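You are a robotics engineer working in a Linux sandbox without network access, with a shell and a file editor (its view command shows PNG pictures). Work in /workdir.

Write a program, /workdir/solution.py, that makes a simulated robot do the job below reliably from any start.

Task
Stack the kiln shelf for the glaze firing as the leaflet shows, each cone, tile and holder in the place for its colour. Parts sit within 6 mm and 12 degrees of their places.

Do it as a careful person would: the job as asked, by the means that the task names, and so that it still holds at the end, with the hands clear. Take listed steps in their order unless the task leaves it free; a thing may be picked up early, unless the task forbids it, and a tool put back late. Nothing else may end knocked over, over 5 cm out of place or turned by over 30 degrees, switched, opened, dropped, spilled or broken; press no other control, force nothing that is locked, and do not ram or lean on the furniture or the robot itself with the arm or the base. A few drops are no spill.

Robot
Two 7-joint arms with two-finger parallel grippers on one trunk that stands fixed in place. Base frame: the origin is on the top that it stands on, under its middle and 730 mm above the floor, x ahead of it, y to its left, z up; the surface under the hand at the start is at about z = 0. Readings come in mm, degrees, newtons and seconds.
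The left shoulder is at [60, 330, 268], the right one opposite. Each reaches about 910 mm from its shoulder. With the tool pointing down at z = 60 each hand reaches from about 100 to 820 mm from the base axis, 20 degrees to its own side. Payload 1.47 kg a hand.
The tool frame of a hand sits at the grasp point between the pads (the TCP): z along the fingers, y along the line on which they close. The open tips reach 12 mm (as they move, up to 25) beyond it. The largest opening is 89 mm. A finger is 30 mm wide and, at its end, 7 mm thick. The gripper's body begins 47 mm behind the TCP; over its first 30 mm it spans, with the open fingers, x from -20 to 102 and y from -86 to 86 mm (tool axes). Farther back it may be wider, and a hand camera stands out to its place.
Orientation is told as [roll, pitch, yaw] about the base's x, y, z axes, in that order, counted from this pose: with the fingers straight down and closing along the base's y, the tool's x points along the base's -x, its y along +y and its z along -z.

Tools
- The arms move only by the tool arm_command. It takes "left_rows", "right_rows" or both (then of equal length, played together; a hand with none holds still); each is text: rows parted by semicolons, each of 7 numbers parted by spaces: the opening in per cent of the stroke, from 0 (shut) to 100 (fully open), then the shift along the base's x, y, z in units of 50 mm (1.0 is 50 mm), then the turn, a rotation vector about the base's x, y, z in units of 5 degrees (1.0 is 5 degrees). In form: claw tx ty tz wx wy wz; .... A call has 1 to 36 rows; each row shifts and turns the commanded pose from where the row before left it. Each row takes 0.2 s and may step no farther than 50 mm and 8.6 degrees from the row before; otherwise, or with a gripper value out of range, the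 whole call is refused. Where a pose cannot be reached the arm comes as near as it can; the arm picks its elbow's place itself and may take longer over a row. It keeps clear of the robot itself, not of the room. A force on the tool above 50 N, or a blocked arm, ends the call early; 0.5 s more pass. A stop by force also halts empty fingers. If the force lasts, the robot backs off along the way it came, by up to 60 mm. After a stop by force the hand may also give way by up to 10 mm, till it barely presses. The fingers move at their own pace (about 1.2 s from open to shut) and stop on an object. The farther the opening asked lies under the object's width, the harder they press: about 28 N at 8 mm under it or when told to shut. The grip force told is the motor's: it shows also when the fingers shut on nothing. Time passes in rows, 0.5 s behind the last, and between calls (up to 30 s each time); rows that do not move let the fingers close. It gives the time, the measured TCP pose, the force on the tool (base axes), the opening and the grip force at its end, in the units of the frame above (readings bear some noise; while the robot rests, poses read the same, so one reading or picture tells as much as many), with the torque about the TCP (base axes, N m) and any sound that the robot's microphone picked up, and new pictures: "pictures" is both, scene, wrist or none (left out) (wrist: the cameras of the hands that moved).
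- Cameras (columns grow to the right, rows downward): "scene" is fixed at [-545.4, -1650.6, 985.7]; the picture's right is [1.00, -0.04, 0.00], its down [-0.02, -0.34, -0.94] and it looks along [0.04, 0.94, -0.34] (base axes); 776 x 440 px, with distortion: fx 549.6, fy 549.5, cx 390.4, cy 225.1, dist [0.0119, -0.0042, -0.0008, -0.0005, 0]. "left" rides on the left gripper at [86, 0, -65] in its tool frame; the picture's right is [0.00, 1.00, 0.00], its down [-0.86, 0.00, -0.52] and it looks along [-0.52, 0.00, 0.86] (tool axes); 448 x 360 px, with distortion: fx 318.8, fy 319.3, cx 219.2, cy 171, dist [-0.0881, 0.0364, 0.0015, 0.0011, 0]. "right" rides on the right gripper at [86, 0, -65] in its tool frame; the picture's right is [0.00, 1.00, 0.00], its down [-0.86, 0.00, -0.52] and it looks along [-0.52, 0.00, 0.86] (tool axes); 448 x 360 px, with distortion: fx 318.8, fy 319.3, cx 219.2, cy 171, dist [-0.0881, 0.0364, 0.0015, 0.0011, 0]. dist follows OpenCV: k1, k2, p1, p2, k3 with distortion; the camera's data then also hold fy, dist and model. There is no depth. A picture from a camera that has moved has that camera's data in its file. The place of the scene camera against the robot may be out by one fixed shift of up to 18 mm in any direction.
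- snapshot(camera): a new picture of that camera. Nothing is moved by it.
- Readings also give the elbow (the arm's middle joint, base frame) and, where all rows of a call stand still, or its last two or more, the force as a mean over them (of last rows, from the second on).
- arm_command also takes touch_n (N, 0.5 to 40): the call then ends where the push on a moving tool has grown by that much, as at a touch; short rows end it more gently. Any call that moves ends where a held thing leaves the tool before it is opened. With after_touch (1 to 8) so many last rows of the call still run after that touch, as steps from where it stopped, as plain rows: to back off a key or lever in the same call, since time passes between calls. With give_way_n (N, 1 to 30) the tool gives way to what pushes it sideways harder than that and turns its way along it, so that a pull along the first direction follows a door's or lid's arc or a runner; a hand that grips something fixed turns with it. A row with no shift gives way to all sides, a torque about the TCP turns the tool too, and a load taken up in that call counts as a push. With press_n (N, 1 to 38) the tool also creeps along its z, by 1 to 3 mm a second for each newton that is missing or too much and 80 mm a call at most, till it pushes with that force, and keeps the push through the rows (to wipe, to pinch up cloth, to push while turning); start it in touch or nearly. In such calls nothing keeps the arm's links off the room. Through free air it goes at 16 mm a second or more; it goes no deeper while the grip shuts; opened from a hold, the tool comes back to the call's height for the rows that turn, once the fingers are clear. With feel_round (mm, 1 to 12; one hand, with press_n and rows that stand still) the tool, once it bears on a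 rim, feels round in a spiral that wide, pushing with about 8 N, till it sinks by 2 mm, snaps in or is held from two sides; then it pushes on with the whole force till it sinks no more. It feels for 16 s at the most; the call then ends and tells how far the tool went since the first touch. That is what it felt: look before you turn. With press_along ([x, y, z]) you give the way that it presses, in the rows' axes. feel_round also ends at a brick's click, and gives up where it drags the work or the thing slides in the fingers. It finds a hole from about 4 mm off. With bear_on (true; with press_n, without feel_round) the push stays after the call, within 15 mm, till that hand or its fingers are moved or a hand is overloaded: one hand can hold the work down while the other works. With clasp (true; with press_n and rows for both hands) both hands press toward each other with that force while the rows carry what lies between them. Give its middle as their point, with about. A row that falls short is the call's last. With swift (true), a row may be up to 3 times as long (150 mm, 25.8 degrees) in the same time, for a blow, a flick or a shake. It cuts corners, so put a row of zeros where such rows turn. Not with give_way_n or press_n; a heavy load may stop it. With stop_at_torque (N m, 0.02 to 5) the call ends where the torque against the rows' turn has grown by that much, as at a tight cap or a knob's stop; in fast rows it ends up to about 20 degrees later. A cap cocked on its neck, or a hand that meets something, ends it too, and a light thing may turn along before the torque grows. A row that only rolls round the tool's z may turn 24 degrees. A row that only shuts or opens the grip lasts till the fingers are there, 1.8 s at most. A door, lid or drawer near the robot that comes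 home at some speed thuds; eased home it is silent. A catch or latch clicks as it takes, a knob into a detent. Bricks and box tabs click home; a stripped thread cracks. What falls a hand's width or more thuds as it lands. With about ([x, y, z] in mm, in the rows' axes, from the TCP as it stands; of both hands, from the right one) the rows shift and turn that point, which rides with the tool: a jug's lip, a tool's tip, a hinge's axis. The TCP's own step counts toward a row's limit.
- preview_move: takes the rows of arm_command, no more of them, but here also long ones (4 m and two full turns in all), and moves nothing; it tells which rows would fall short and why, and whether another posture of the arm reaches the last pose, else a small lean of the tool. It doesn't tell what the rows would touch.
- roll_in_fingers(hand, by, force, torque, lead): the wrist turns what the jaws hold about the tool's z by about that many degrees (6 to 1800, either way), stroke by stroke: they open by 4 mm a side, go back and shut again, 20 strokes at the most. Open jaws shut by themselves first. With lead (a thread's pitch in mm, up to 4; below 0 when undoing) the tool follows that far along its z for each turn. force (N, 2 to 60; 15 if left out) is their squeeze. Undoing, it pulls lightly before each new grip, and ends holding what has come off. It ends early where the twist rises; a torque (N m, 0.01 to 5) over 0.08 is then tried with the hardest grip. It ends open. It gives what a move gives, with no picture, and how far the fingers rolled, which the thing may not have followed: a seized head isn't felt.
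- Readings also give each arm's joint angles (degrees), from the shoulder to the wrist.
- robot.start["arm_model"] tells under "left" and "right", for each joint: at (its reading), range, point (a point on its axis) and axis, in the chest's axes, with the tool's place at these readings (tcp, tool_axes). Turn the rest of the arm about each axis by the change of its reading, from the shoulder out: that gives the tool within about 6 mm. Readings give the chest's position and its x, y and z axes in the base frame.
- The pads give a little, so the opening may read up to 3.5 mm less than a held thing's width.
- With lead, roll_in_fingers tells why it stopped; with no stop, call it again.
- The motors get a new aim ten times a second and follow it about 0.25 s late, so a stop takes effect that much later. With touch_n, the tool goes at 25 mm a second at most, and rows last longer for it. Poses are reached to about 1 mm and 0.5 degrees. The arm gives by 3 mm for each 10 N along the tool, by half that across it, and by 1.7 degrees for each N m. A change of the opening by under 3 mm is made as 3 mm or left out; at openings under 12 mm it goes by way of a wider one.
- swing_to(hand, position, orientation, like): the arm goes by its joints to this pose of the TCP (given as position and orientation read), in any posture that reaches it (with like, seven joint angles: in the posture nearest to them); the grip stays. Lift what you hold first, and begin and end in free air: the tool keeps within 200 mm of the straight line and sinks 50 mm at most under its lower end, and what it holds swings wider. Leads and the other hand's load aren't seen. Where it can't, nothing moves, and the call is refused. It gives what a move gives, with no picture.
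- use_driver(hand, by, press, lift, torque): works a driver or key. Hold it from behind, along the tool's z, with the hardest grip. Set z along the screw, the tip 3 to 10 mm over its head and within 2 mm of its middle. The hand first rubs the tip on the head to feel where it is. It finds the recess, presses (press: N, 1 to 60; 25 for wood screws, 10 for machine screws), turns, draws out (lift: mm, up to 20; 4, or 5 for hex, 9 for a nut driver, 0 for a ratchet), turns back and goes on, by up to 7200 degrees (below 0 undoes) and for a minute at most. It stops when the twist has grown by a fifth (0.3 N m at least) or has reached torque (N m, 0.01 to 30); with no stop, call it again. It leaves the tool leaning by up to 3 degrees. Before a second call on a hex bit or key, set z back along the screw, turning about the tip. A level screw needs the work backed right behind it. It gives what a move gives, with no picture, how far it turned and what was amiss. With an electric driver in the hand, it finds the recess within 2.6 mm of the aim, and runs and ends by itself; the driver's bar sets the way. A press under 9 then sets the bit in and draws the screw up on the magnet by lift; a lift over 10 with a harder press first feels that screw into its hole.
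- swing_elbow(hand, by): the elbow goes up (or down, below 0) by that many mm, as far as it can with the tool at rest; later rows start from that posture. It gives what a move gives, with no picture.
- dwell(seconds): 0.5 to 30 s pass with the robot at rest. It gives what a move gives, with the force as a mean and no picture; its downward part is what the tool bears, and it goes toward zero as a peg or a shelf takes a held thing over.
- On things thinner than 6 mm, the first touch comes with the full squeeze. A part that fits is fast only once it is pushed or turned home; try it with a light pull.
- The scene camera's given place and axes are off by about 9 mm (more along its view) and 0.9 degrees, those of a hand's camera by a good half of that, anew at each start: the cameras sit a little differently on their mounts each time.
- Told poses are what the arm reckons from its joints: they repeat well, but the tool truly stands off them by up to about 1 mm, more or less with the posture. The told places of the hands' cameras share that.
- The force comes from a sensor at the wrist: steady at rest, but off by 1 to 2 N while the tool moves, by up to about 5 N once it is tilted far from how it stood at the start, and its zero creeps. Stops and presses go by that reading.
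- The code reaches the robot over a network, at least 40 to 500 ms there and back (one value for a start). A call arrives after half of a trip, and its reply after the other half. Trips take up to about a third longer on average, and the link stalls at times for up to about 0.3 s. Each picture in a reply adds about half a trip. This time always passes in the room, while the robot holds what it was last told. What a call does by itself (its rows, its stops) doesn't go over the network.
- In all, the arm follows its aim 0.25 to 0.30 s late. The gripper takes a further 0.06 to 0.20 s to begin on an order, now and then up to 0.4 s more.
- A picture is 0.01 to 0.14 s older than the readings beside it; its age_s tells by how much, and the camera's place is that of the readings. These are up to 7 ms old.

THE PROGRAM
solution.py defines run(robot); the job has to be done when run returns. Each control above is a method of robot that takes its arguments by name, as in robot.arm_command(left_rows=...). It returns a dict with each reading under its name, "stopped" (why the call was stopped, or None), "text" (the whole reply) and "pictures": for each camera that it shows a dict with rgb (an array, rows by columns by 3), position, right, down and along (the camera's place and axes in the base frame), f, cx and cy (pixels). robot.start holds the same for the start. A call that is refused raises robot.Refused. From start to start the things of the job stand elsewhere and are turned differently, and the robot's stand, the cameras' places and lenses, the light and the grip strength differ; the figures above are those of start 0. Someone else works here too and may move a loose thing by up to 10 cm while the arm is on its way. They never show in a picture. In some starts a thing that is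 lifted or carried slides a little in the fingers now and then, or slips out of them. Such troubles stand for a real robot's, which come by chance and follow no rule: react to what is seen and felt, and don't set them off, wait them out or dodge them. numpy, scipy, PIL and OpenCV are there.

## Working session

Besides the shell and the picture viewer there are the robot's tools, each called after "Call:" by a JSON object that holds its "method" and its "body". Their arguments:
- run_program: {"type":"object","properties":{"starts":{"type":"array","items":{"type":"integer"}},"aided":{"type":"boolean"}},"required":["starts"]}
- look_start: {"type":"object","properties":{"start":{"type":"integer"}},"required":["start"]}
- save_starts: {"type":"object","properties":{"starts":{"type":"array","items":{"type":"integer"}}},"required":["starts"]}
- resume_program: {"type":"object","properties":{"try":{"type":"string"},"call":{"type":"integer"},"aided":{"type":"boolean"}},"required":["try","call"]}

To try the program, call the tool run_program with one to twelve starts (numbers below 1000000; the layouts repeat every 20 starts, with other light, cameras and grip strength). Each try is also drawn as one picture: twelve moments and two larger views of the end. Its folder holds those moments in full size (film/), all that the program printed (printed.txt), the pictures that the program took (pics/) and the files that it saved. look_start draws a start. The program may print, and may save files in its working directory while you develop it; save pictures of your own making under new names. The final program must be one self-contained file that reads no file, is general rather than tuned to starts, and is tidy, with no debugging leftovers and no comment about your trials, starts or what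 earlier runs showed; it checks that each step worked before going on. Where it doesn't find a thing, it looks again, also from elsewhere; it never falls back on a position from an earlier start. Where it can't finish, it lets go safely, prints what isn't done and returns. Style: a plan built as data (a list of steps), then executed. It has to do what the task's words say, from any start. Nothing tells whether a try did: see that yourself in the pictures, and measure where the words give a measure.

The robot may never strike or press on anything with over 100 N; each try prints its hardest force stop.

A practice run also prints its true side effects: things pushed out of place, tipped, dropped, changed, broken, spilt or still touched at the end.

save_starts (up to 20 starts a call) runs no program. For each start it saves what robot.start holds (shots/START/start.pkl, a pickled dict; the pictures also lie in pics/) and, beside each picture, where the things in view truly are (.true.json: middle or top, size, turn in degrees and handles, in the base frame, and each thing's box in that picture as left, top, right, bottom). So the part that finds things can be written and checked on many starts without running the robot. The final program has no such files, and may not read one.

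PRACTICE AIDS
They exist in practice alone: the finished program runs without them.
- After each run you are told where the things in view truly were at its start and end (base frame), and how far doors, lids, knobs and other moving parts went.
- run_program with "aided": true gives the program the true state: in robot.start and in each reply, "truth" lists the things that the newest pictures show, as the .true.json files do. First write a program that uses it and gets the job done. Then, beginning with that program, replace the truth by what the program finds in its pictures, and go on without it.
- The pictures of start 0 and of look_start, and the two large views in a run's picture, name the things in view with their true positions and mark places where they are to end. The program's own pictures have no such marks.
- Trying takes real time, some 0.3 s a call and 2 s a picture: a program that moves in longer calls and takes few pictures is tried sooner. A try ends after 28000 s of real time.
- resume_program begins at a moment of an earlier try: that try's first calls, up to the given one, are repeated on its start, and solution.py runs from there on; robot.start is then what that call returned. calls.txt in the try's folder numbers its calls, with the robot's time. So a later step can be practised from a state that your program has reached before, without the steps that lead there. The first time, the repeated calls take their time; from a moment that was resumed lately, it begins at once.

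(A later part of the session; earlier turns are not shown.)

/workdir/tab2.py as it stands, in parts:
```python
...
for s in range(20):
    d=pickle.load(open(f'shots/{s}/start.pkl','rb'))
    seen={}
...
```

```bash
cd /workdir; cat > lib0.py <<'E'
import numpy as np, pickle, json
from scipy.spatial.transform import Rotation as Rot
from PIL import Image
R0=np.diag([-1.,1,-1])
def Rof(rpy): return Rot.from_euler('xyz',rpy,degrees=True).as_matrix()@R0
class B:
    def __init__(s,robot):
        s.r=robot; s.last=robot.start; s.claw={'left':100,'right':100}; s.n=0
    def pose(s,h): return np.array(s.last[h+'_position'],float),Rof(s.last[h+'_orientation'])
    def go(s,h,p,R=None,claw=None,step=40,pictures=None,hold=1,**kw):
        p0,Ra=s.pose(h)
        if R is None: R=Ra
        if claw is not None: s.claw[h]=claw
        d=np.array(p)-p0; w=Rot.from_matrix(R@Ra.T).as_rotvec(degrees=True)
        n=int(max(1,np.ceil(np.linalg.norm(d)/step),np.ceil(np.linalg.norm(w)/8)))
        rows=[[s.claw[h],*(d/n/50),*(w/n/5)]]*n+[[s.claw[h],0,0,0,0,0,0]]*hold
        while rows:
            part,rows=rows[:36],rows[36:]
            a={h+'_rows':';'.join(' '.join('%.4f'%v for v in r) for r in part)}
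            if pictures and not rows: a['pictures']=pictures
            s.last=s.r.arm_command(**a,**kw)
            if s.last['stopped']: print('STOP',s.last['stopped']); break
        print(h,np.round(p,1),'->',s.last[h+'_position'],s.last[h+'_orientation'],s.last[h+'_joint angles'],s.last[h+'_contact_force'],s.last[h+'_gripper_width'])
        return s.last
    def shot(s,h,p,R,name):
        r=s.go(h,p,R,pictures='wrist')
        pic=dict(r['pictures'][h]); pic['truth']=r.get('truth'); pic['tcp']=s.pose(h)
        pickle.dump(pic,open(name+'.pkl','wb'))
    def camshot(s,h,target,dist,rpy,name):
        R=Rof(rpy); al=R@np.array([-.5165,0,.8563]); c=np.array(target)-al*dist
        s.shot(h,c-R@np.array([86,0,-65.]),R,name)
E
cat lib0.py > solution.py; cat >> solution.py <<'E'
def run(robot):
    b=B(robot)
    print(robot.start.get('truth'))
    c=np.array([628,295,133.]); up=np.array([.589,0,.808])
    b.go('left',[425,250,300])
    b.camshot('left',c+up*0,330,[0,-23,0],'leaf_all')
    k=0
    for v in (100,10,-85):
        for u in (135,0,-135):
            b.camshot('left',c+up*(v+20)+np.array([0,u,0]),170,[0,-23,0],f'leaf{k}'); k+=1
    b.go('left',[400,250,280],Rof([0,0,0]))
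    b.camshot('left',[330,240,12],330,[0,25,0],'L0')
    print(b.last['text'])
    b.camshot('left',[230,240,12],200,[0,25,0],'L1')
    b.camshot('left',[400,240,12],200,[0,0,0],'L2')
    b.go('left',[400,350,300],Rof([0,0,0]))
    b.camshot('right',[353,25,12],300,[0,25,0],'R0')
    b.camshot('right',[330,-180,12],330,[0,25,0],'R1')
    b.camshot('right',[270,-180,30],200,[0,0,0],'R2')
    b.camshot('right',[420,-160,30],180,[0,0,0],'R3')
E
```

```text
(no output)
```

Call:
{"method": "run_program", "body": {"starts": [0], "aided": true}}

```text
start 0: the program ran to its end; ended at 40 s after 20 calls; force stops 0; side effects: none; picture: runs/003_start0/film.png
truly, at the start (base frame, mm): kiln prop middle [383.0, 340.0, 40.0], turned -96.0 degrees; kiln prop middle [380.0, 214.0, 40.0], turned -108.0 degrees; narrow kiln bat middle [463.0, 240.0, 27.0], turned -90.0 degrees; pink witness cone middle [238.0, -180.0, 45.0], turned -90.0 degrees; yellow witness cone middle [238.0, -240.0, 45.0], turned -90.0 degrees; white witness cone middle [238.0, -120.0, 45.0], turned -90.0 degrees; pale blue glaze tile middle [318.0, -215.0, 42.0], turned -90.0 degrees; unfired blue phone holder middle [418.0, -162.0, 32.0], turned 14.0 degrees; pale green glaze tile middle [318.0, -145.0, 42.0], turned -90.0 degrees; unfired green phone holder middle [504.0, -27.0, 32.0], turned 104.0 degrees; glaze load leaflet middle [628.0, 295.0, 133.0], turned -90.0 degrees; marked kiln shelf middle [353.0, 25.0, 18.0], turned -90.0 degrees; kiln load ware board middle [353.0, 25.0, 11.0], turned -90.0 degrees
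truly, at the end (base frame, mm): kiln prop middle [383.0, 340.0, 40.0], turned -96.0 degrees; kiln prop middle [380.0, 214.0, 40.0], turned -108.0 degrees; narrow kiln bat middle [463.0, 240.0, 27.0], turned -90.0 degrees; pink witness cone middle [238.0, -180.0, 45.0], turned -90.0 degrees; yellow witness cone middle [238.0, -240.0, 45.0], turned -90.0 degrees; white witness cone middle [238.0, -120.0, 45.0], turned -90.0 degrees; pale blue glaze tile middle [318.0, -215.0, 42.0], turned -90.0 degrees; unfired blue phone holder middle [418.0, -162.0, 32.0], turned 14.0 degrees; pale green glaze tile middle [318.0, -145.0, 42.0], turned -90.0 degrees; unfired green phone holder middle [504.0, -27.0, 32.0], turned 104.0 degrees; marked kiln shelf middle [353.0, 25.0, 18.0], turned -90.0 degrees; kiln load ware board middle [353.0, 25.0, 11.0], turned -90.0 degrees; glaze load leaflet middle [628.0, 295.0, 133.0], turned -90.0 degrees
31.7, -21.3, -106.3, 113.7, -42.3, 44.7, -132.8] [0.3, 0.2, 0.2] 88.8
left [556.6 430.  153.9] -> [556.6, 429.9, 153.2] [0.1, -23.0, -0.1] [80.9, -28.0, -94.0, 134.4, -48.2, 28.0, -159.0] [0.1, -0.2, 0.0] 88.8
left [556.6 295.  153.9] -> [556.5, 294.4, 154.1] [-0.4, -23.0, 0.3] [93.7, -17.7, -90.8, 137.0, -43.8, 25.1, -143.2] [0.0, -0.1, 0.0] 88.8
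left [556.6 160.  153.9] -> [556.6, 160.7, 153.7] [0.0, -22.9, -0.2] [129.1, -16.1, -108.0, 129.9, -47.2, 30.5, -124.3] [0.0, 0.2, 0.2] 88.8
left [400 250 280] -> [399.7, 250.6, 280.4] [-0.1, 0.0, 0.0] [76.3, -42.2, -47.7, 130.7, -30.0, 81.8, -138.2] [0.0, -0.2, 0.1] 88.8
left [345.4 240.  244.9] -> [345.7, 239.3, 245.5] [0.5, 25.0, 0.1] [86.9, -32.4, -62.0, 125.6, -14.7, 93.6, -143.3] [0.0, -0.2, 0.0] 88.8
time_s: 25.9
left_position: [345.7, 239.3, 245.5]
left_orientation: [0.5, 25.0, 0.1]
left_contact_force: [0.0, -0.2, 0.0]
left_torque: [0.03, 0.0, -0.01]
left_gripper_width: 88.8
left_grasp_force: 0.0
left_joint angles: [86.9, -32.4, -62.0, 125.6, -14.7, 93.6, -143.3]
left_elbow: [99.0, 469.1, 529.1]
right_position: [372.8, -120.6, 328.5]
right_orientation: [0.0, 0.0, 0.1]
right_contact_force: [0.3, 0.0, -0.2]
right_torque: [0.0, 0.04, 0.01]
right_gripper_width: 88.8
right_grasp_force: 0.0
right_joint angles: [62.4, -22.1, -23.3, 120.3, -8.7, 80.3, -138.0]
right_elbow: [48.0, -397.9, 557.8]
left joints allow a turn about the tool's z of: [100.0, -340.0]
chest position: [0.0, 0.1, 268.1]
chest axes: [[1.0, 0.0, 0.0], [0.0, 1.0, 0.0], [0.0, 0.0, 1.0]]
left [259.2 240.  115.6] -> [258.7, 240.6, 115.1] [-0.1, 25.1, -0.1] [78.7, -39.0, -61.9, 154.2, -22.4, 72.7, -138.3] [0.0, -0.4, 0.0] 88.8
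left [382.7 240.  118.3] -> [383.3, 240.0, 118.9] [-0.4, 0.0, 0.0] [77.4, -33.0, -62.8, 151.0, -37.5, 51.9, -135.8] [-0.3, 0.0, -0.2] 88.8
left [400 350 300] -> [400.0, 350.6, 299.4] [0.3, 0.0, 0.1] [64.6, -47.2, -47.4, 128.6, -33.0, 88.1, -150.5] [-0.3, -0.1, -0.1] 88.8
right [371.6  25.  215.1] -> [371.5, 25.3, 214.2] [-0.1, 24.8, 0.0] [62.0, 17.4, -24.5, 98.0, 21.8, 87.0, -148.0] [-0.1, -0.5, 0.6] 88.8
right [ 345.4 -180.   244.9] -> [345.2, -180.3, 245.2] [0.1, 25.1, -0.1] [57.0, -11.6, -33.5, 123.3, 4.2, 89.2, -155.5] [-0.2, -0.6, 0.7] 88.8
right [ 252.7 -180.   136.3] -> [253.2, -180.2, 137.0] [-0.1, 0.1, -0.1] [51.8, -42.3, -15.2, 167.0, -12.4, 55.1, -132.3] [0.2, -0.1, 0.0] 88.8
right [ 413.  -160.   119.1] -> [413.7, -160.2, 118.6] [-0.1, 0.3, -0.1] [54.4, -5.5, -28.7, 142.0, -3.8, 43.2, -151.4] [0.4, -0.3, -0.1] 88.8
```

```bash
cd /workdir; ls -R runs/003_start0 | head -90; cat runs/003_start0/calls.txt | cut -c1-200 | head; cat > vw.py <<'E'
import sys,pickle,numpy as np,cv2
from PIL import Image
# usage: vw.py out cols scale rot files...
out,cols,sc,rot=sys.argv[1],int(sys.argv[2]),float(sys.argv[3]),int(sys.argv[4])
ims=[]
for f in sys.argv[5:]:
    im=pickle.load(open(f,'rb'))['rgb'] if f.endswith('pkl') else np.array(Image.open(f).convert('RGB'))
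    if rot: im=im[::-1,::-1]
    im=cv2.resize(np.ascontiguousarray(im),None,fx=sc,fy=sc,interpolation=cv2.INTER_CUBIC)
    cv2.putText(im,f.split('/')[-1][:-4],(3,14),0,0.5,(255,255,0),1)
    ims.append(im)
H=max(i.shape[0] for i in ims);W=max(i.shape[1] for i in ims)
ims=[np.pad(i,((0,H-i.shape[0]),(0,W-i.shape[1]),(0,0))) for i in ims]
while len(ims)%cols: ims.append(ims[0]*0)
Image.fromarray(np.vstack([np.hstack(ims[i:i+cols]) for i in range(0,len(ims),cols)])).save(out)
E
python3 vw.py pics/m.png 1 3 1 runs/003_start0/leaf_all.pkl
```

```text
runs/003_start0:
L0.pkl
L1.pkl
L2.pkl
R0.pkl
R1.pkl
R2.pkl
R3.pkl
calls.txt
film
film.png
leaf0.pkl
leaf1.pkl
leaf2.pkl
leaf3.pkl
leaf4.pkl
leaf5.pkl
leaf6.pkl
leaf7.pkl
leaf8.pkl
leaf_all.pkl
pics
printed.txt
solution.py

runs/003_start0/film:
00_0s.png
01_5s.png
02_5s.png
03_12s.png
04_18s.png
05_18s.png
06_24s.png
07_24s.png
08_30s.png
09_36s.png
10_36s.png
11_40s.png

runs/003_start0/pics:
000_left.json
000_left.png
000_right.json
000_right.png
000_scene.json
000_scene.png
002_left.json
002_left.png
003_left.json
003_left.png
005_left.json
005_left.png
006_left.json
006_left.png
007_left.json
007_left.png
009_left.json
009_left.png
010_left.json
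010_left.png
011_left.json
011_left.png
013_left.json
013_left.png
014_left.json
014_left.png
017_left.json
017_left.png
018_left.json
018_left.png
019_left.json
019_left.png
022_right.json
022_right.png
023_right.json
023_right.png
025_right.json
025_right.png
026_right.json
026_right.png
1 1.5 s arm_command
2 3.0 s arm_command
3 5.4 s arm_command
4 7.4 s arm_command
5 9.2 s arm_command
6 11.9 s arm_command
7 13.7 s arm_command
8 15.5 s arm_command
9 18.3 s arm_command
10 20.1 s arm_command
```

View /workdir/pics/m.png

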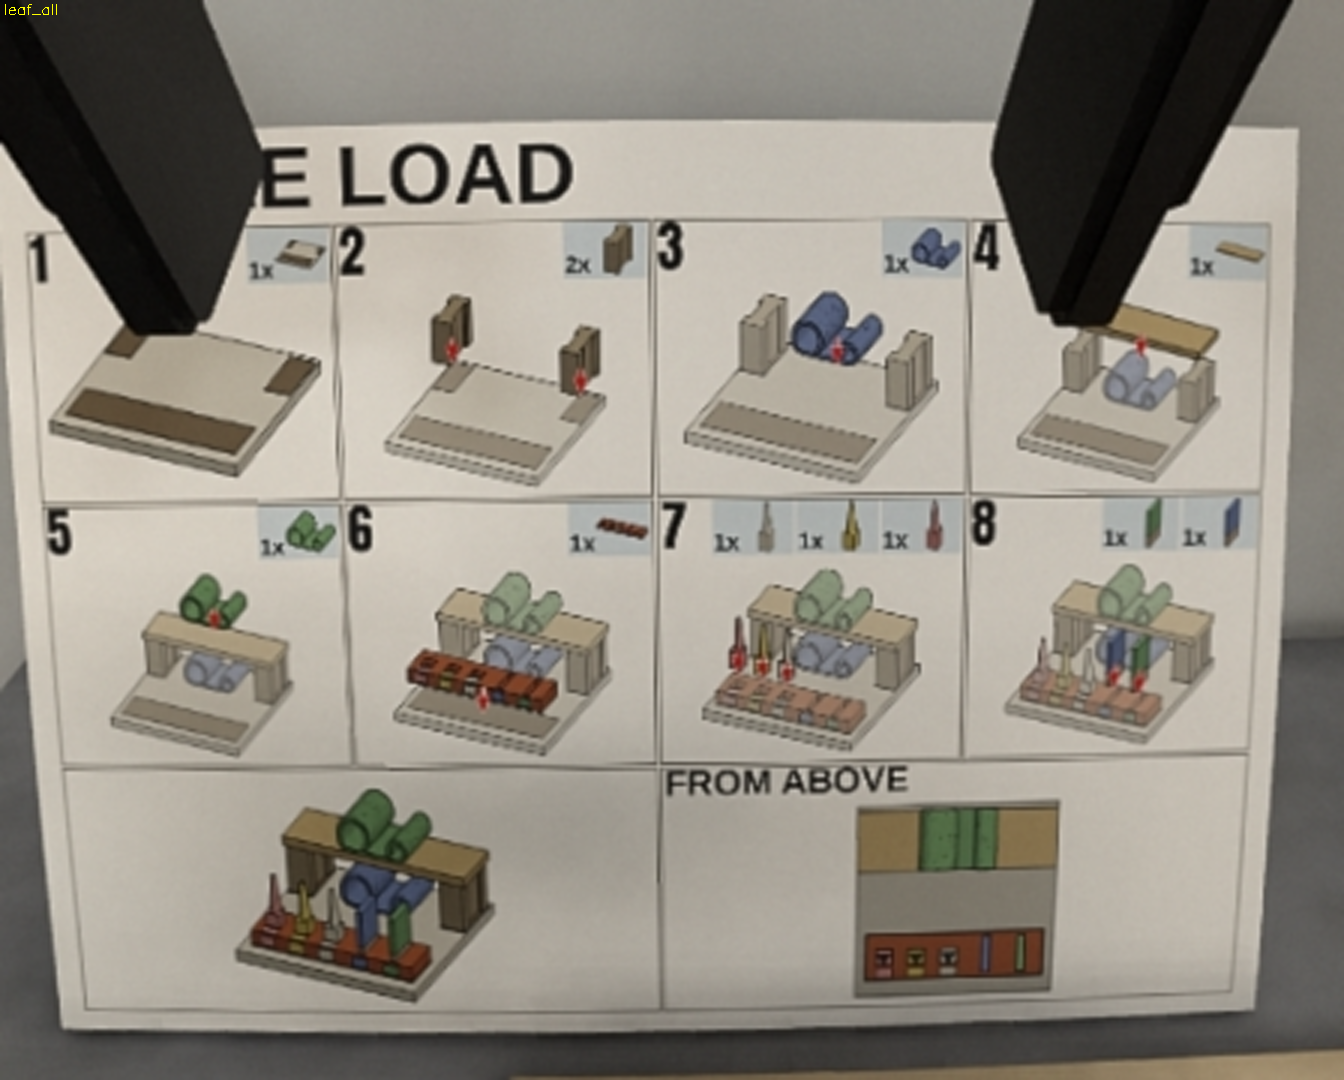

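```bash
cd /workdir; R=runs/003_start0; python3 vw.py pics/m.png 2 2 1 $R/leaf6.pkl $R/leaf8.pkl $R/leaf3.pkl $R/leaf5.pkl;  python3 vw.py pics/m2.png 3 1.4 0 $R/L?.pkl $R/R[0-2].pkl
```

```text
(no output)
```

View /workdir/pics/m.png

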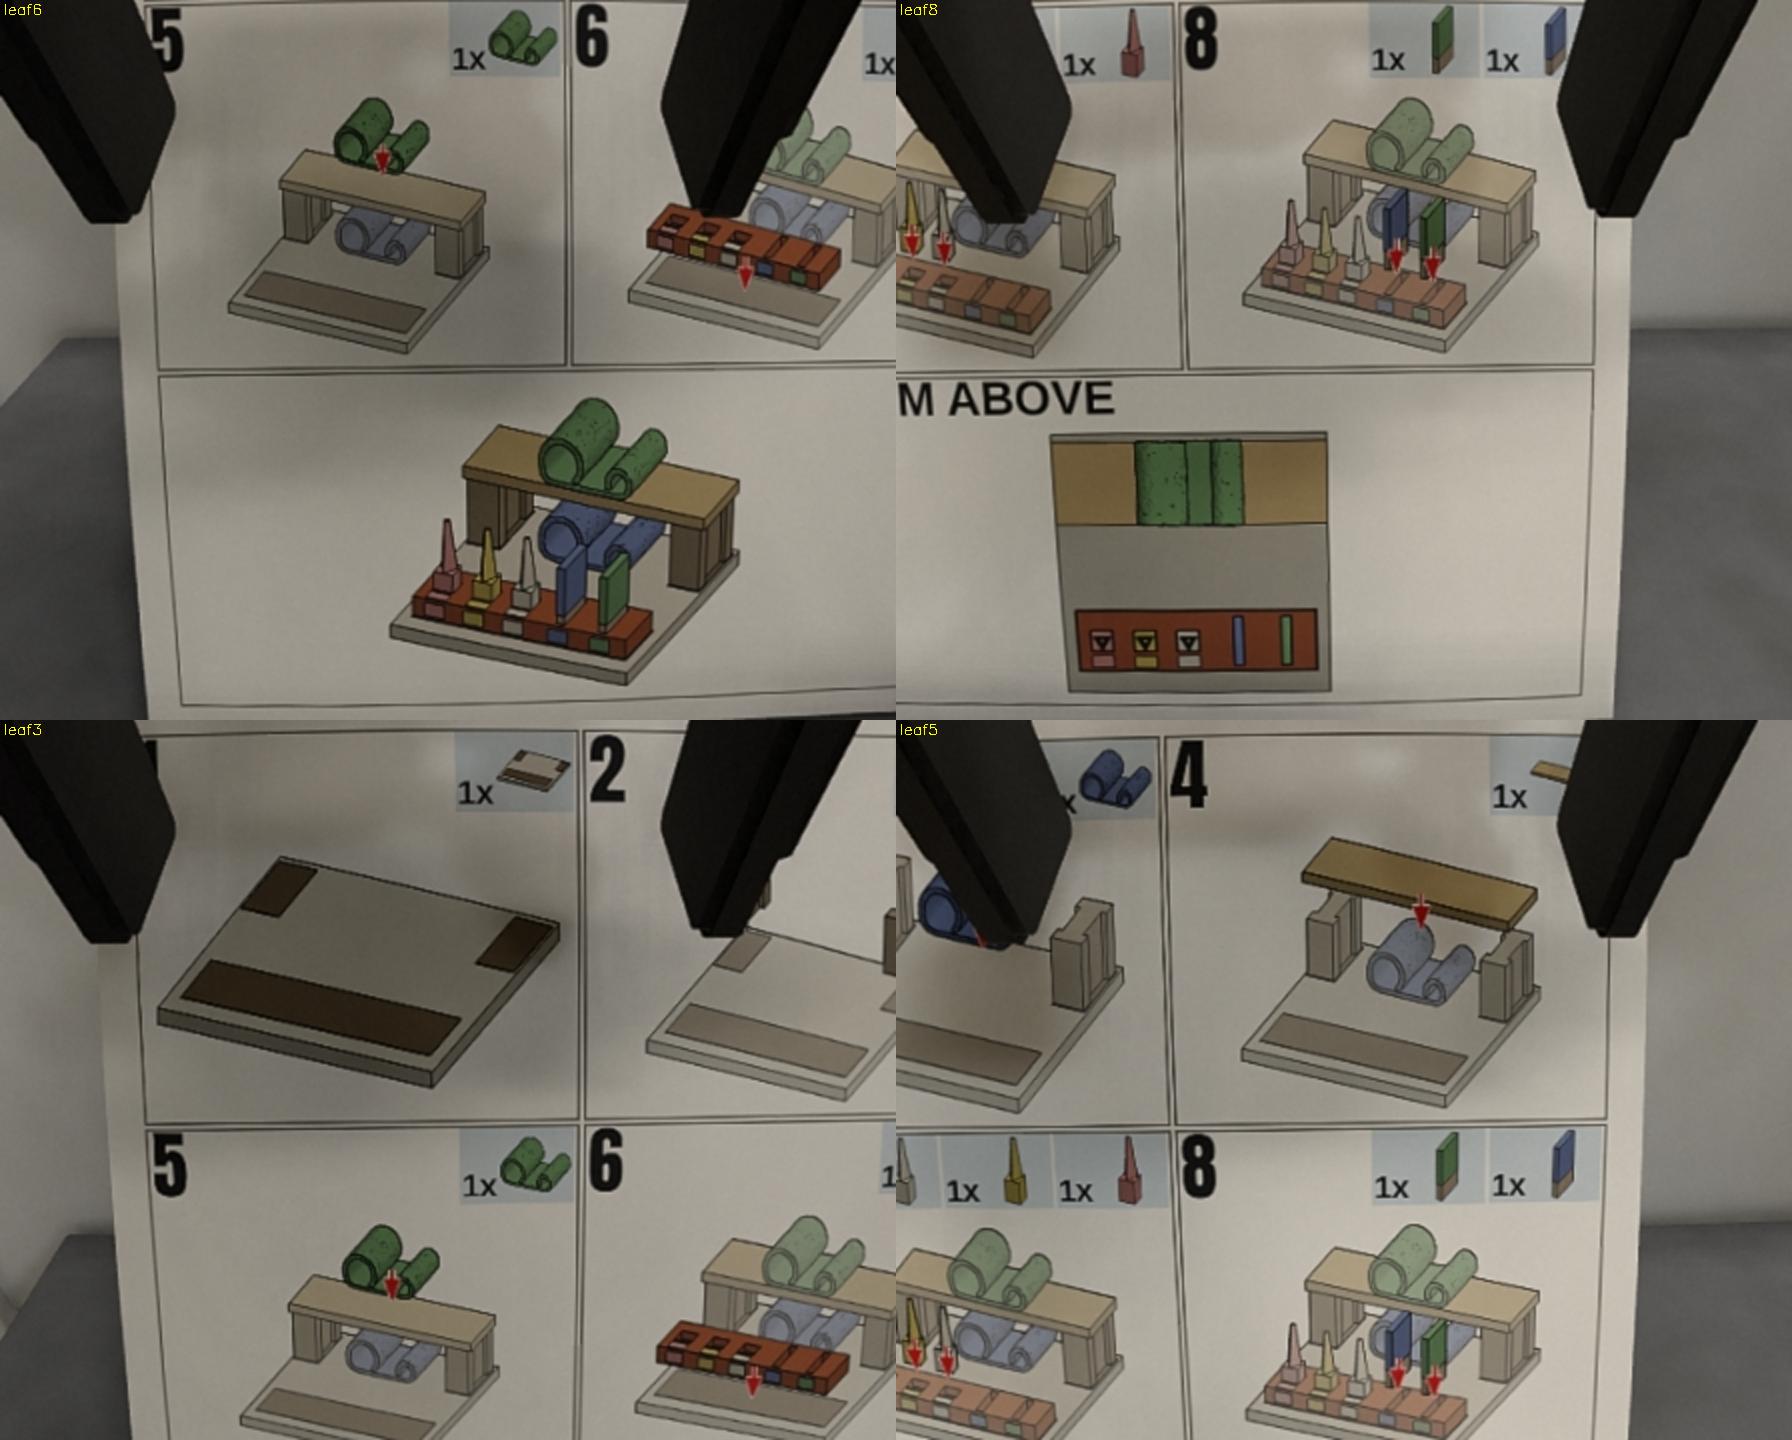

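View /workdir/pics/m2.png

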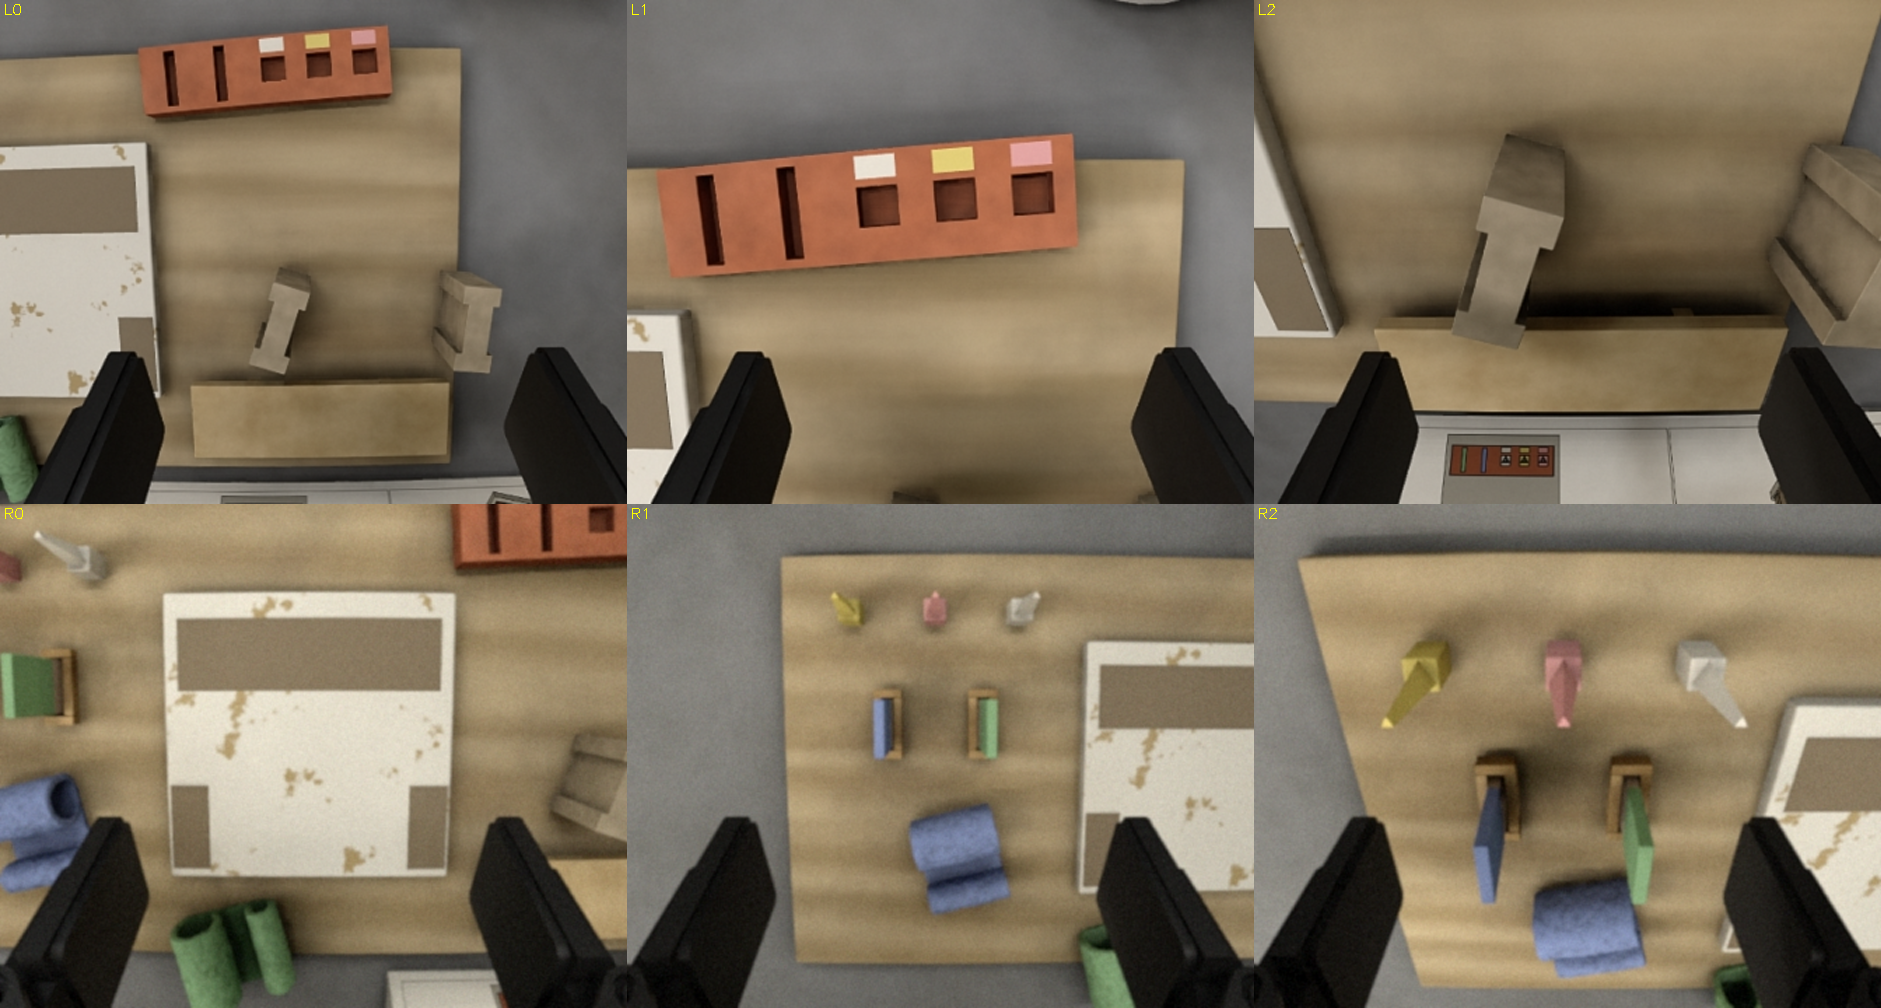

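View /workdir/runs/003_start0/film.png

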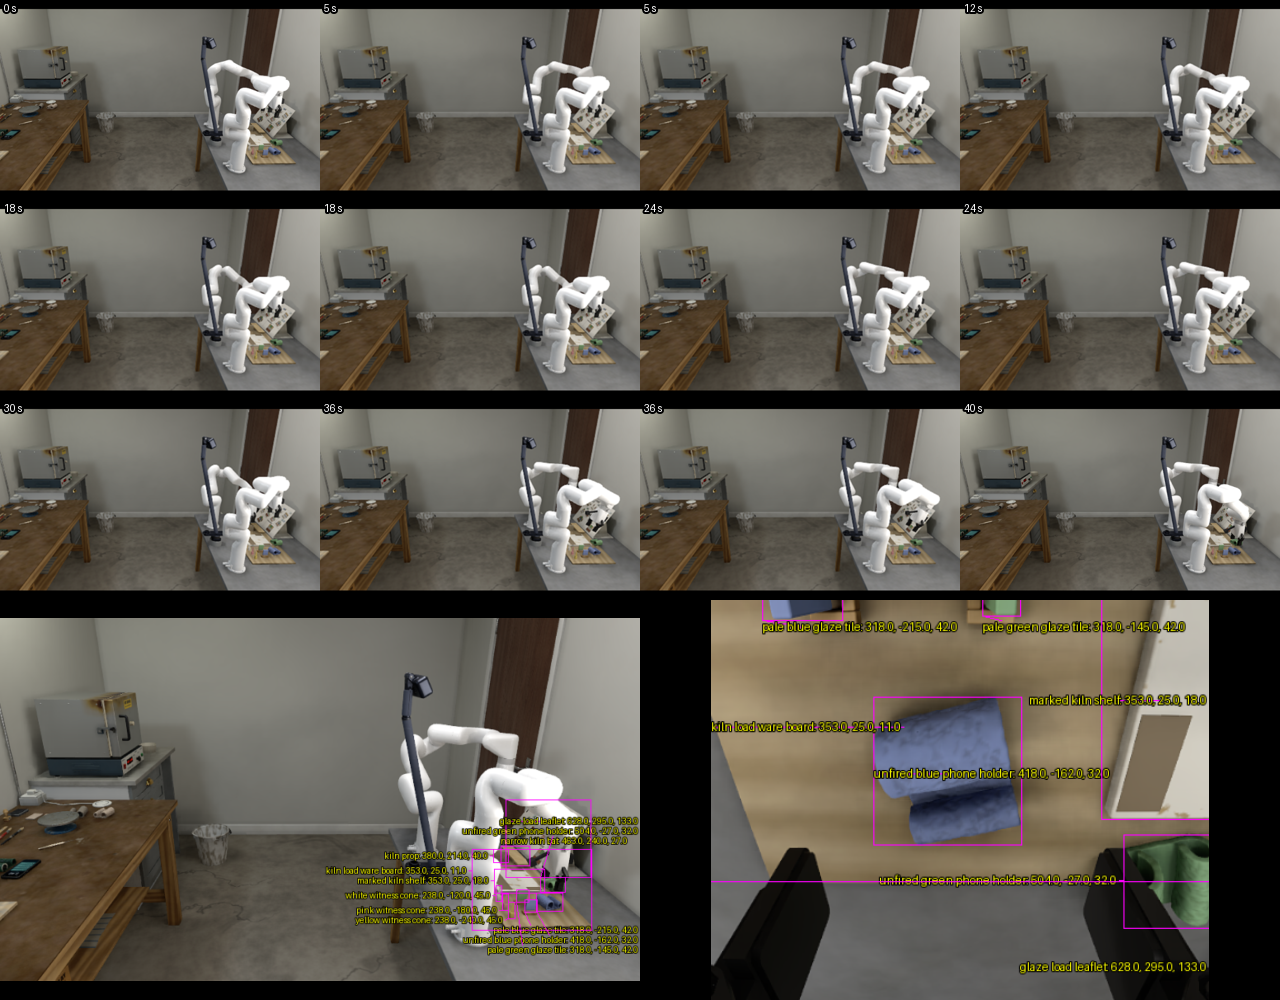

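Call:
{"method": "save_starts", "body": {"starts": [100,121,142,163,184,205,226,247,268,289,310,331,352,373,394,415,436,457,478,499]}}

```text
shots/100: start.pkl, pics/000_scene.true.json, pics/000_right.true.json, pics/000_left.true.json
shots/121: start.pkl, pics/000_scene.true.json, pics/000_right.true.json, pics/000_left.true.json
shots/142: start.pkl, pics/000_scene.true.json, pics/000_right.true.json, pics/000_left.true.json
shots/163: start.pkl, pics/000_scene.true.json, pics/000_right.true.json, pics/000_left.true.json
shots/184: start.pkl, pics/000_scene.true.json, pics/000_right.true.json, pics/000_left.true.json
shots/205: start.pkl, pics/000_scene.true.json, pics/000_right.true.json, pics/000_left.true.json
shots/226: start.pkl, pics/000_scene.true.json, pics/000_right.true.json, pics/000_left.true.json
shots/247: start.pkl, pics/000_scene.true.json, pics/000_right.true.json, pics/000_left.true.json
shots/268: start.pkl, pics/000_scene.true.json, pics/000_right.true.json, pics/000_left.true.json
shots/289: start.pkl, pics/000_scene.true.json, pics/000_right.true.json, pics/000_left.true.json
shots/310: start.pkl, pics/000_scene.true.json, pics/000_right.true.json, pics/000_left.true.json
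shots/331: start.pkl, pics/000_scene.true.json, pics/000_right.true.json, pics/000_left.true.json
shots/352: start.pkl, pics/000_scene.true.json, pics/000_right.true.json, pics/000_left.true.json
shots/373: start.pkl, pics/000_scene.true.json, pics/000_right.true.json, pics/000_left.true.json
shots/394: start.pkl, pics/000_scene.true.json, pics/000_right.true.json, pics/000_left.true.json
shots/415: start.pkl, pics/000_scene.true.json, pics/000_right.true.json, pics/000_left.true.json
shots/436: start.pkl, pics/000_scene.true.json, pics/000_right.true.json, pics/000_left.true.json
shots/457: start.pkl, pics/000_scene.true.json, pics/000_right.true.json, pics/000_left.true.json
shots/478: start.pkl, pics/000_scene.true.json, pics/000_right.true.json, pics/000_left.true.json
shots/499: start.pkl, pics/000_scene.true.json, pics/000_right.true.json, pics/000_left.true.json
```

```bash
cd /workdir; cat > leafchk.py <<'E'
import pickle,numpy as np,cv2,json,os
from PIL import Image
def proj(p,P):
    q=(P-p['position'])@np.array([p['right'],p['down'],p['along']]).T
    x,y=q[...,0]/q[...,2],q[...,1]/q[...,2];k1,k2,p1,p2,k3=p['dist'];r=x*x+y*y;g=1+k1*r+k2*r*r
    return p['f']*(x*g+2*p1*x*y+p2*(r+2*x*x))+p['cx'],p['fy']*(y*g+p1*(r+2*y*y)+2*p2*x*y)+p['cy']
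ims=[]
for s in sorted(map(int,os.listdir('shots'))):
    d=pickle.load(open(f'shots/{s}/start.pkl','rb'))
    T=json.load(open(f'shots/{s}/pics/000_left.true.json'))['things']
    L=[t for t in T if 'leaf' in t['name']][0]
    c=np.array(L['centre']); up=np.array([.589,0,.808])
    u,v=np.meshgrid(np.linspace(-55,-155,200),np.linspace(-70,-160,180))
    P=c+u[...,None]*np.array([0,1,0])+v[...,None]*up
    x,y=proj(d['pictures']['left'],P)
    im=cv2.remap(d['pictures']['left']['rgb'],x.astype('f4'),y.astype('f4'),cv2.INTER_CUBIC)
    cv2.putText(im,str(s),(3,14),0,0.5,(255,0,0),1); ims.append(im)
    p=d['pictures']; 
    if s>=100: print(s,[ (p[h]['f'],p[h]['cx'],p[h]['cy'],p[h]['dist'][0],p[h]['rgb'].shape) for h in ('left',)],[t['centre'] for t in T if 'holder' in t['name'] or 'shelf' in t['name']])
Image.fromarray(np.vstack([np.hstack(ims[i:i+8]) for i in range(0,len(ims),8)])).save('pics/m.png')
E
python3 leafchk.py | head -8
```

```text
100 [(318.8, 219.2, 171.0, np.float64(-0.0881), (360, 448, 3))] [[418.0, -162.0, 32.0], [504.0, -27.0, 32.0], [353.0, 25.0, 18.0]]
121 [(318.8, 219.2, 171.0, np.float64(-0.0881), (360, 448, 3))] [[428.0, -136.0, 32.0], [461.0, -231.0, 32.0], [353.0, 25.0, 18.0]]
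142 [(318.8, 219.2, 171.0, np.float64(-0.0881), (360, 448, 3))] [[492.0, -259.0, 32.0], [526.0, -112.0, 29.0], [353.0, -75.0, 18.0]]
163 [(318.8, 219.2, 171.0, np.float64(-0.0881), (360, 448, 3))] [[378.0, -186.0, 32.0], [474.0, -86.0, 30.0], [303.0, -25.0, 18.0]]
184 [(318.8, 219.2, 171.0, np.float64(-0.0881), (360, 448, 3))] [[428.0, -36.0, 32.0], [395.0, -147.0, 32.0], [353.0, 125.0, 18.0]]
205 [(318.8, 219.2, 171.0, np.float64(-0.0881), (360, 448, 3))] [[378.0, -186.0, 32.0], [414.0, -299.0, 32.0], [303.0, -25.0, 18.0]]
226 [(318.8, 219.2, 171.0, np.float64(-0.0881), (360, 448, 3))] [[407.0, -122.0, 32.0], [496.0, -308.0, 29.0], [353.0, 25.0, 18.0]]
247 [(318.8, 219.2, 171.0, np.float64(-0.0881), (360, 448, 3))] [[428.0, -136.0, 32.0], [509.0, -226.0, 32.0], [353.0, 25.0, 18.0]]
```

View /workdir/pics/m.png

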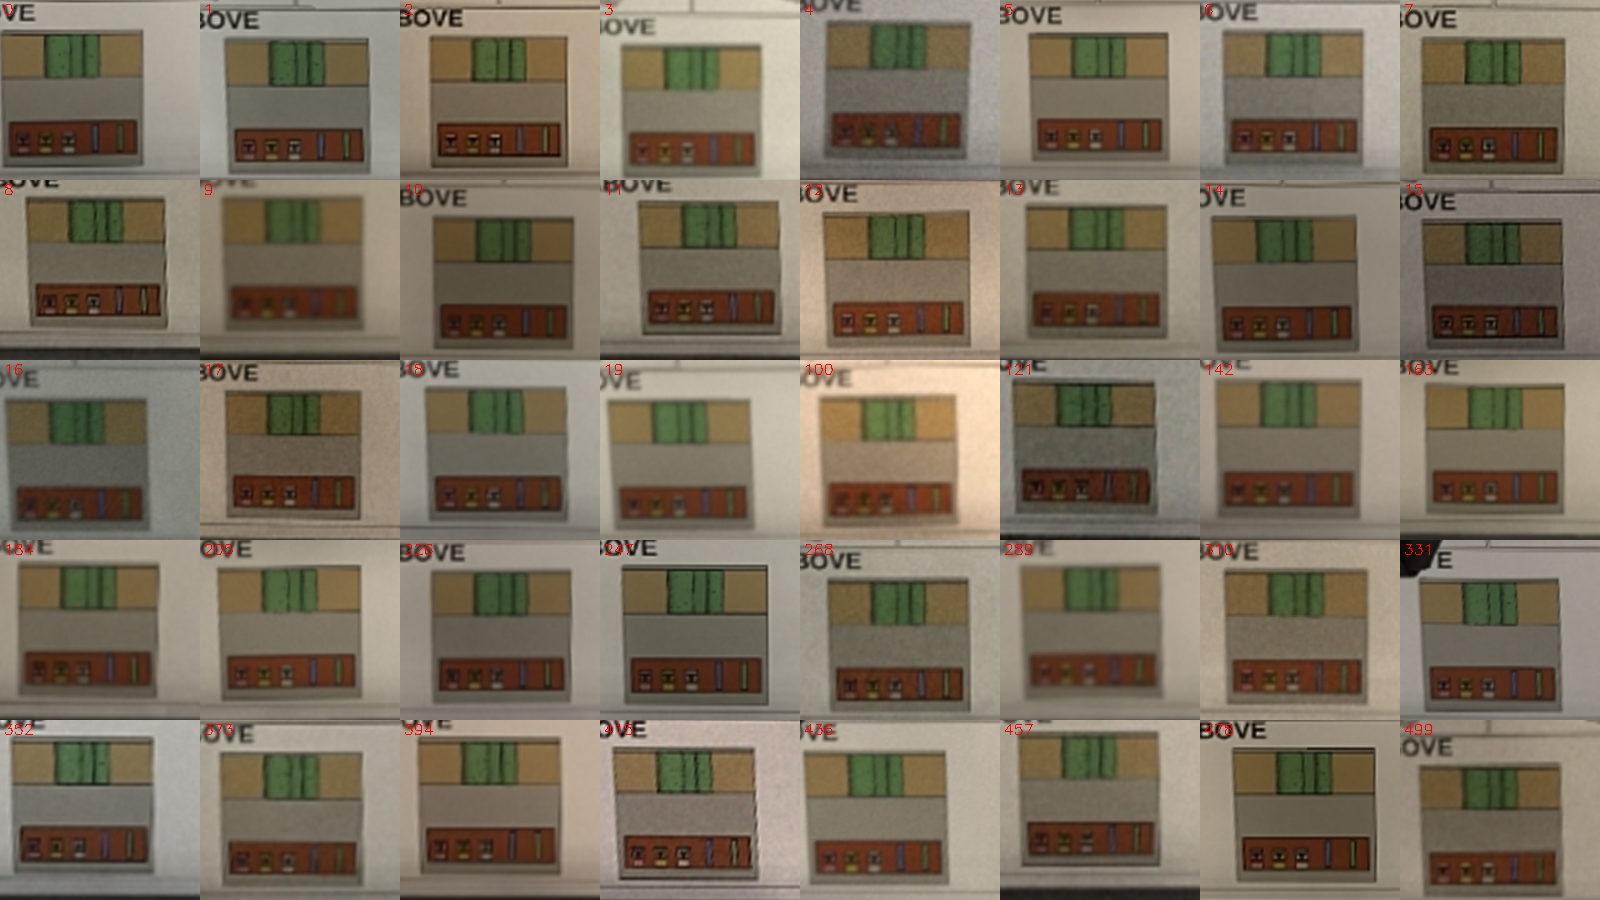

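```bash
cd /workdir; cat lib0.py > solution.py; cat >> solution.py <<'E'
def run(robot):
    b=B(robot)
    print([ (t['name'],t['centre'],t['yaw']) for t in robot.start.get('truth')])
    b.go('right',[300,-480,330])
    S=[353,25,24]
    k=0
    for yaw,pit,d in [(-60,10,300),(0,25,300),(0,0,280),(0,-15,260),(60,10,300),(120,20,280),(180,10,300),(180,30,260),(90,0,280),(0,30,250)]:
        b.camshot('left',S,d,[0,pit,yaw],f'S{k}'); k+=1
    b.go('left',[400,-100,220],Rof([0,0,0]))
    b.camshot('left',[400,-136,32],150,[0,-33,0],'HB0')
    b.camshot('left',[428,-136,32],150,[0,20,0],'HB1')
    b.go('left',[400,-140,200],Rof([0,0,0]))
    b.camshot('left',[480,-226,32],150,[0,-33,0],'HG0')
    b.go('left',[400,-140,200],Rof([0,0,0]))
    b.camshot('left',[318,-145,30],170,[0,-15,-60],'T0')
    b.camshot('left',[318,-145,30],170,[0,20,0],'T1')
    b.camshot('left',[238,-120,35],150,[0,-25,-60],'C0')
    b.camshot('left',[238,-120,35],150,[0,-25,0],'C1')
    b.go('left',[240,-100,200],Rof([0,0,0]))
    b.camshot('left',[238,-120,35],170,[0,25,0],'C2')
    b.go('left',[300,100,250],Rof([0,0,0]))
    b.camshot('left',[220,200,20],200,[0,20,0],'SE0')
    b.camshot('left',[220,200,20],200,[0,0,70],'SE1')
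    b.camshot('left',[370,220,40],200,[0,0,60],'P0')
    b.camshot('left',[370,220,40],180,[0,25,0],'P1')
    b.camshot('left',[463,240,20],230,[0,-20,0],'B0')
    b.go('left',[400,250,300],Rof([0,0,0]))
    b.camshot('left',[380,-100,330],330,[0,-45,-80],'G_')
    for i,(yaw,claw) in enumerate([(0,100),(-90,100),(-90,50),(-90,15),(-180,15)]):
        b.go('right',[380,-100,280],Rof([0,0,yaw]),claw=claw,hold=8)
        r=robot.snapshot(camera='left'); pic=dict(r['pictures']['left']); pic['other']=b.pose('right'); pic['w']=b.last['right_gripper_width']
        pickle.dump(pic,open(f'G{i}.pkl','wb'))
    print(r.keys())
    print(robot.preview_move(right_rows='100 -4 -4 -4 0 0 0;100 0 0 0 0 0 18;100 0 0 0 0 0 18;100 0 0 0 0 0 18'))
E
```

```text
(no output)
```

Call:
{"method": "run_program", "body": {"starts": [247], "aided": true}}

```text
start 247: the program ran to its end; ended at 98 s after 42 calls; force stops 0; side effects: none; picture: runs/005_start247/film.png
truly, at the start (base frame, mm): kiln prop middle [373.0, 202.0, 40.0], turned -115.0 degrees; kiln prop middle [331.0, 261.0, 40.0], turned 68.0 degrees; narrow kiln bat middle [463.0, 240.0, 27.0], turned -90.0 degrees; test setter middle [253.0, 243.0, 21.0], turned -90.0 degrees; white witness cone middle [238.0, -120.0, 45.0], turned -90.0 degrees; pale blue glaze tile middle [318.0, -215.0, 42.0], turned -90.0 degrees; unfired blue phone holder middle [428.0, -136.0, 32.0], turned -90.0 degrees; pale green glaze tile middle [318.0, -145.0, 42.0], turned -90.0 degrees; unfired green phone holder middle [509.0, -226.0, 32.0], turned -81.0 degrees; glaze load leaflet middle [628.0, 295.0, 133.0], turned -90.0 degrees; marked kiln shelf middle [353.0, 25.0, 18.0], turned -90.0 degrees; kiln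 load ware board middle [353.0, 25.0, 11.0], turned -90.0 degrees
truly, at the end (base frame, mm): kiln prop middle [373.0, 202.0, 40.0], turned -115.0 degrees; kiln prop middle [331.0, 261.0, 40.0], turned 68.0 degrees; narrow kiln bat middle [463.0, 240.0, 27.0], turned -90.0 degrees; test setter middle [253.0, 243.0, 21.0], turned -90.0 degrees; pink witness cone middle [238.0, -180.0, 45.0], turned -90.0 degrees; yellow witness cone middle [238.0, -240.0, 45.0], turned -90.0 degrees; white witness cone middle [238.0, -120.0, 45.0], turned -90.0 degrees; pale blue glaze tile middle [318.0, -215.0, 42.0], turned -90.0 degrees; unfired blue phone holder middle [428.0, -136.0, 32.0], turned -90.0 degrees; pale green glaze tile middle [318.0, -145.0, 42.0], turned -90.0 degrees; unfired green phone holder middle [509.0, -226.0, 32.0], turned -81.0 degrees; marked kiln shelf middle [353.0, 25.0, 18.0], turned -90.0 degrees; kiln load ware board middle [353.0, 25.0, 11.0], turned -90.0 degrees
'taken', 'truth', 'pictures'])
{'stopped': None, 'text': 'right hand would fall short: row 1, 2, 3, 4 (row 1: joint 2, 4 at its end (1 is at the shoulder); short by 27.0 mm and 0.0 degrees; no clear posture reaches the last pose from here; it does with the tool turned by [-15.0, 0.0, 0.0] degrees about the base axes)', 'right hand would fall short': 'row 1, 2, 3, 4 (row 1: joint 2, 4 at its end (1 is at the shoulder); short by 27.0 mm and 0.0 degrees; no clear posture reaches the last pose from here; it does with the tool turned by [-15.0, 0.0, 0.0] degrees about the base axes)', 'truth': [{'name': 'kiln prop', 'centre': [373.0, 202.0, 40.0], 'size': [24.0, 56.0, 55.0], 'yaw': -115.0, 'tilt': 0, 'foot_top_z': [12.0, 67.0]}, {'name': 'kiln prop', 'centre': [331.0, 261.0, 40.0], 'size':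 [24.0, 56.0, 55.0], 'yaw': 68.0, 'tilt': 0, 'foot_top_z': [12.0, 67.0]}, {'name': 'narrow kiln bat', 'centre': [463.0, 240.0, 27.0], 'size': [190.0, 58.0, 10.0], 'yaw': -90.0, 'tilt': 0, 'foot_top_z': [22.0, 32.0]}, {'name': 'test setter', 'centre': [253.0, 243.0, 21.0], 'size': [170.0, 45.0, 18.0], 'yaw': -90.0, 'tilt': 0, 'foot_top_z': [12.0, 30.0]}, {'name': 'pink witness cone', 'centre': [238.0, -180.0, 45.0], 'size': [15.0, 15.0, 66.0], 'yaw': -90.0, 'tilt': 0, 'foot_top_z': [12.0, 78.0]}, {'name': 'yellow witness cone', 'centre': [238.0, -240.0, 45.0], 'size': [15.0, 15.0, 66.0], 'yaw': -90.0, 'tilt': 0, 'foot_top_z': [12.0, 78.0]}, {'name': 'white witness cone', 'centre': [238.0, -120.0, 45.0], 'size': [15.0, 15.0, 66.0], 'yaw': -90.0, 'tilt': 0, 'foot_top_z': [12.0, 78.0]}, {'name': 'pale blue glaze tile', 'centre': [318.0, -215.0, 42.0], 'size': [6.0, 36.0, 60.0], 'yaw': -90.0, 'tilt': 0, 'foot_top_z': [12.0, 72.0]}, {'name': 'unfired blue phone holder', 'centre': [428.0, -136.0, 32.0], 'size': [73.0, 60.0, 41.0], 'yaw': -90.0, 'tilt': 0, 'foot_top_z': [12.0, 53.0]}, {'name': 'pale green glaze tile', 'centre': [318.0, -145.0, 42.0], 'size': [6.0, 36.0, 60.0], 'yaw': -90.0, 'tilt': 0, 'foot_top_z': [12.0, 72.0]}, {'name': 'unfired green phone holder', 'centre': [509.0, -226.0, 32.0], 'size': [74.0, 60.0, 41.0], 'yaw': -81.0, 'tilt': 0, 'foot_top_z': [12.0, 53.0]}, {'name': 'marked kiln shelf', 'centre': [353.0, 25.0, 18.0], 'size': [190.0, 190.0, 12.0], 'yaw': -90.0, 'tilt': 0, 'foot_top_z': [12.0, 24.0]}, {'name': 'kiln load ware board', 'centre': [353.0, 25.0, 11.0], 'size': [640.0, 320.0, 22.0], 'yaw': -90.0, 'tilt': 0, 'foot_top_z': [0.0, 22.0]}], 'pictures': {}}
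```

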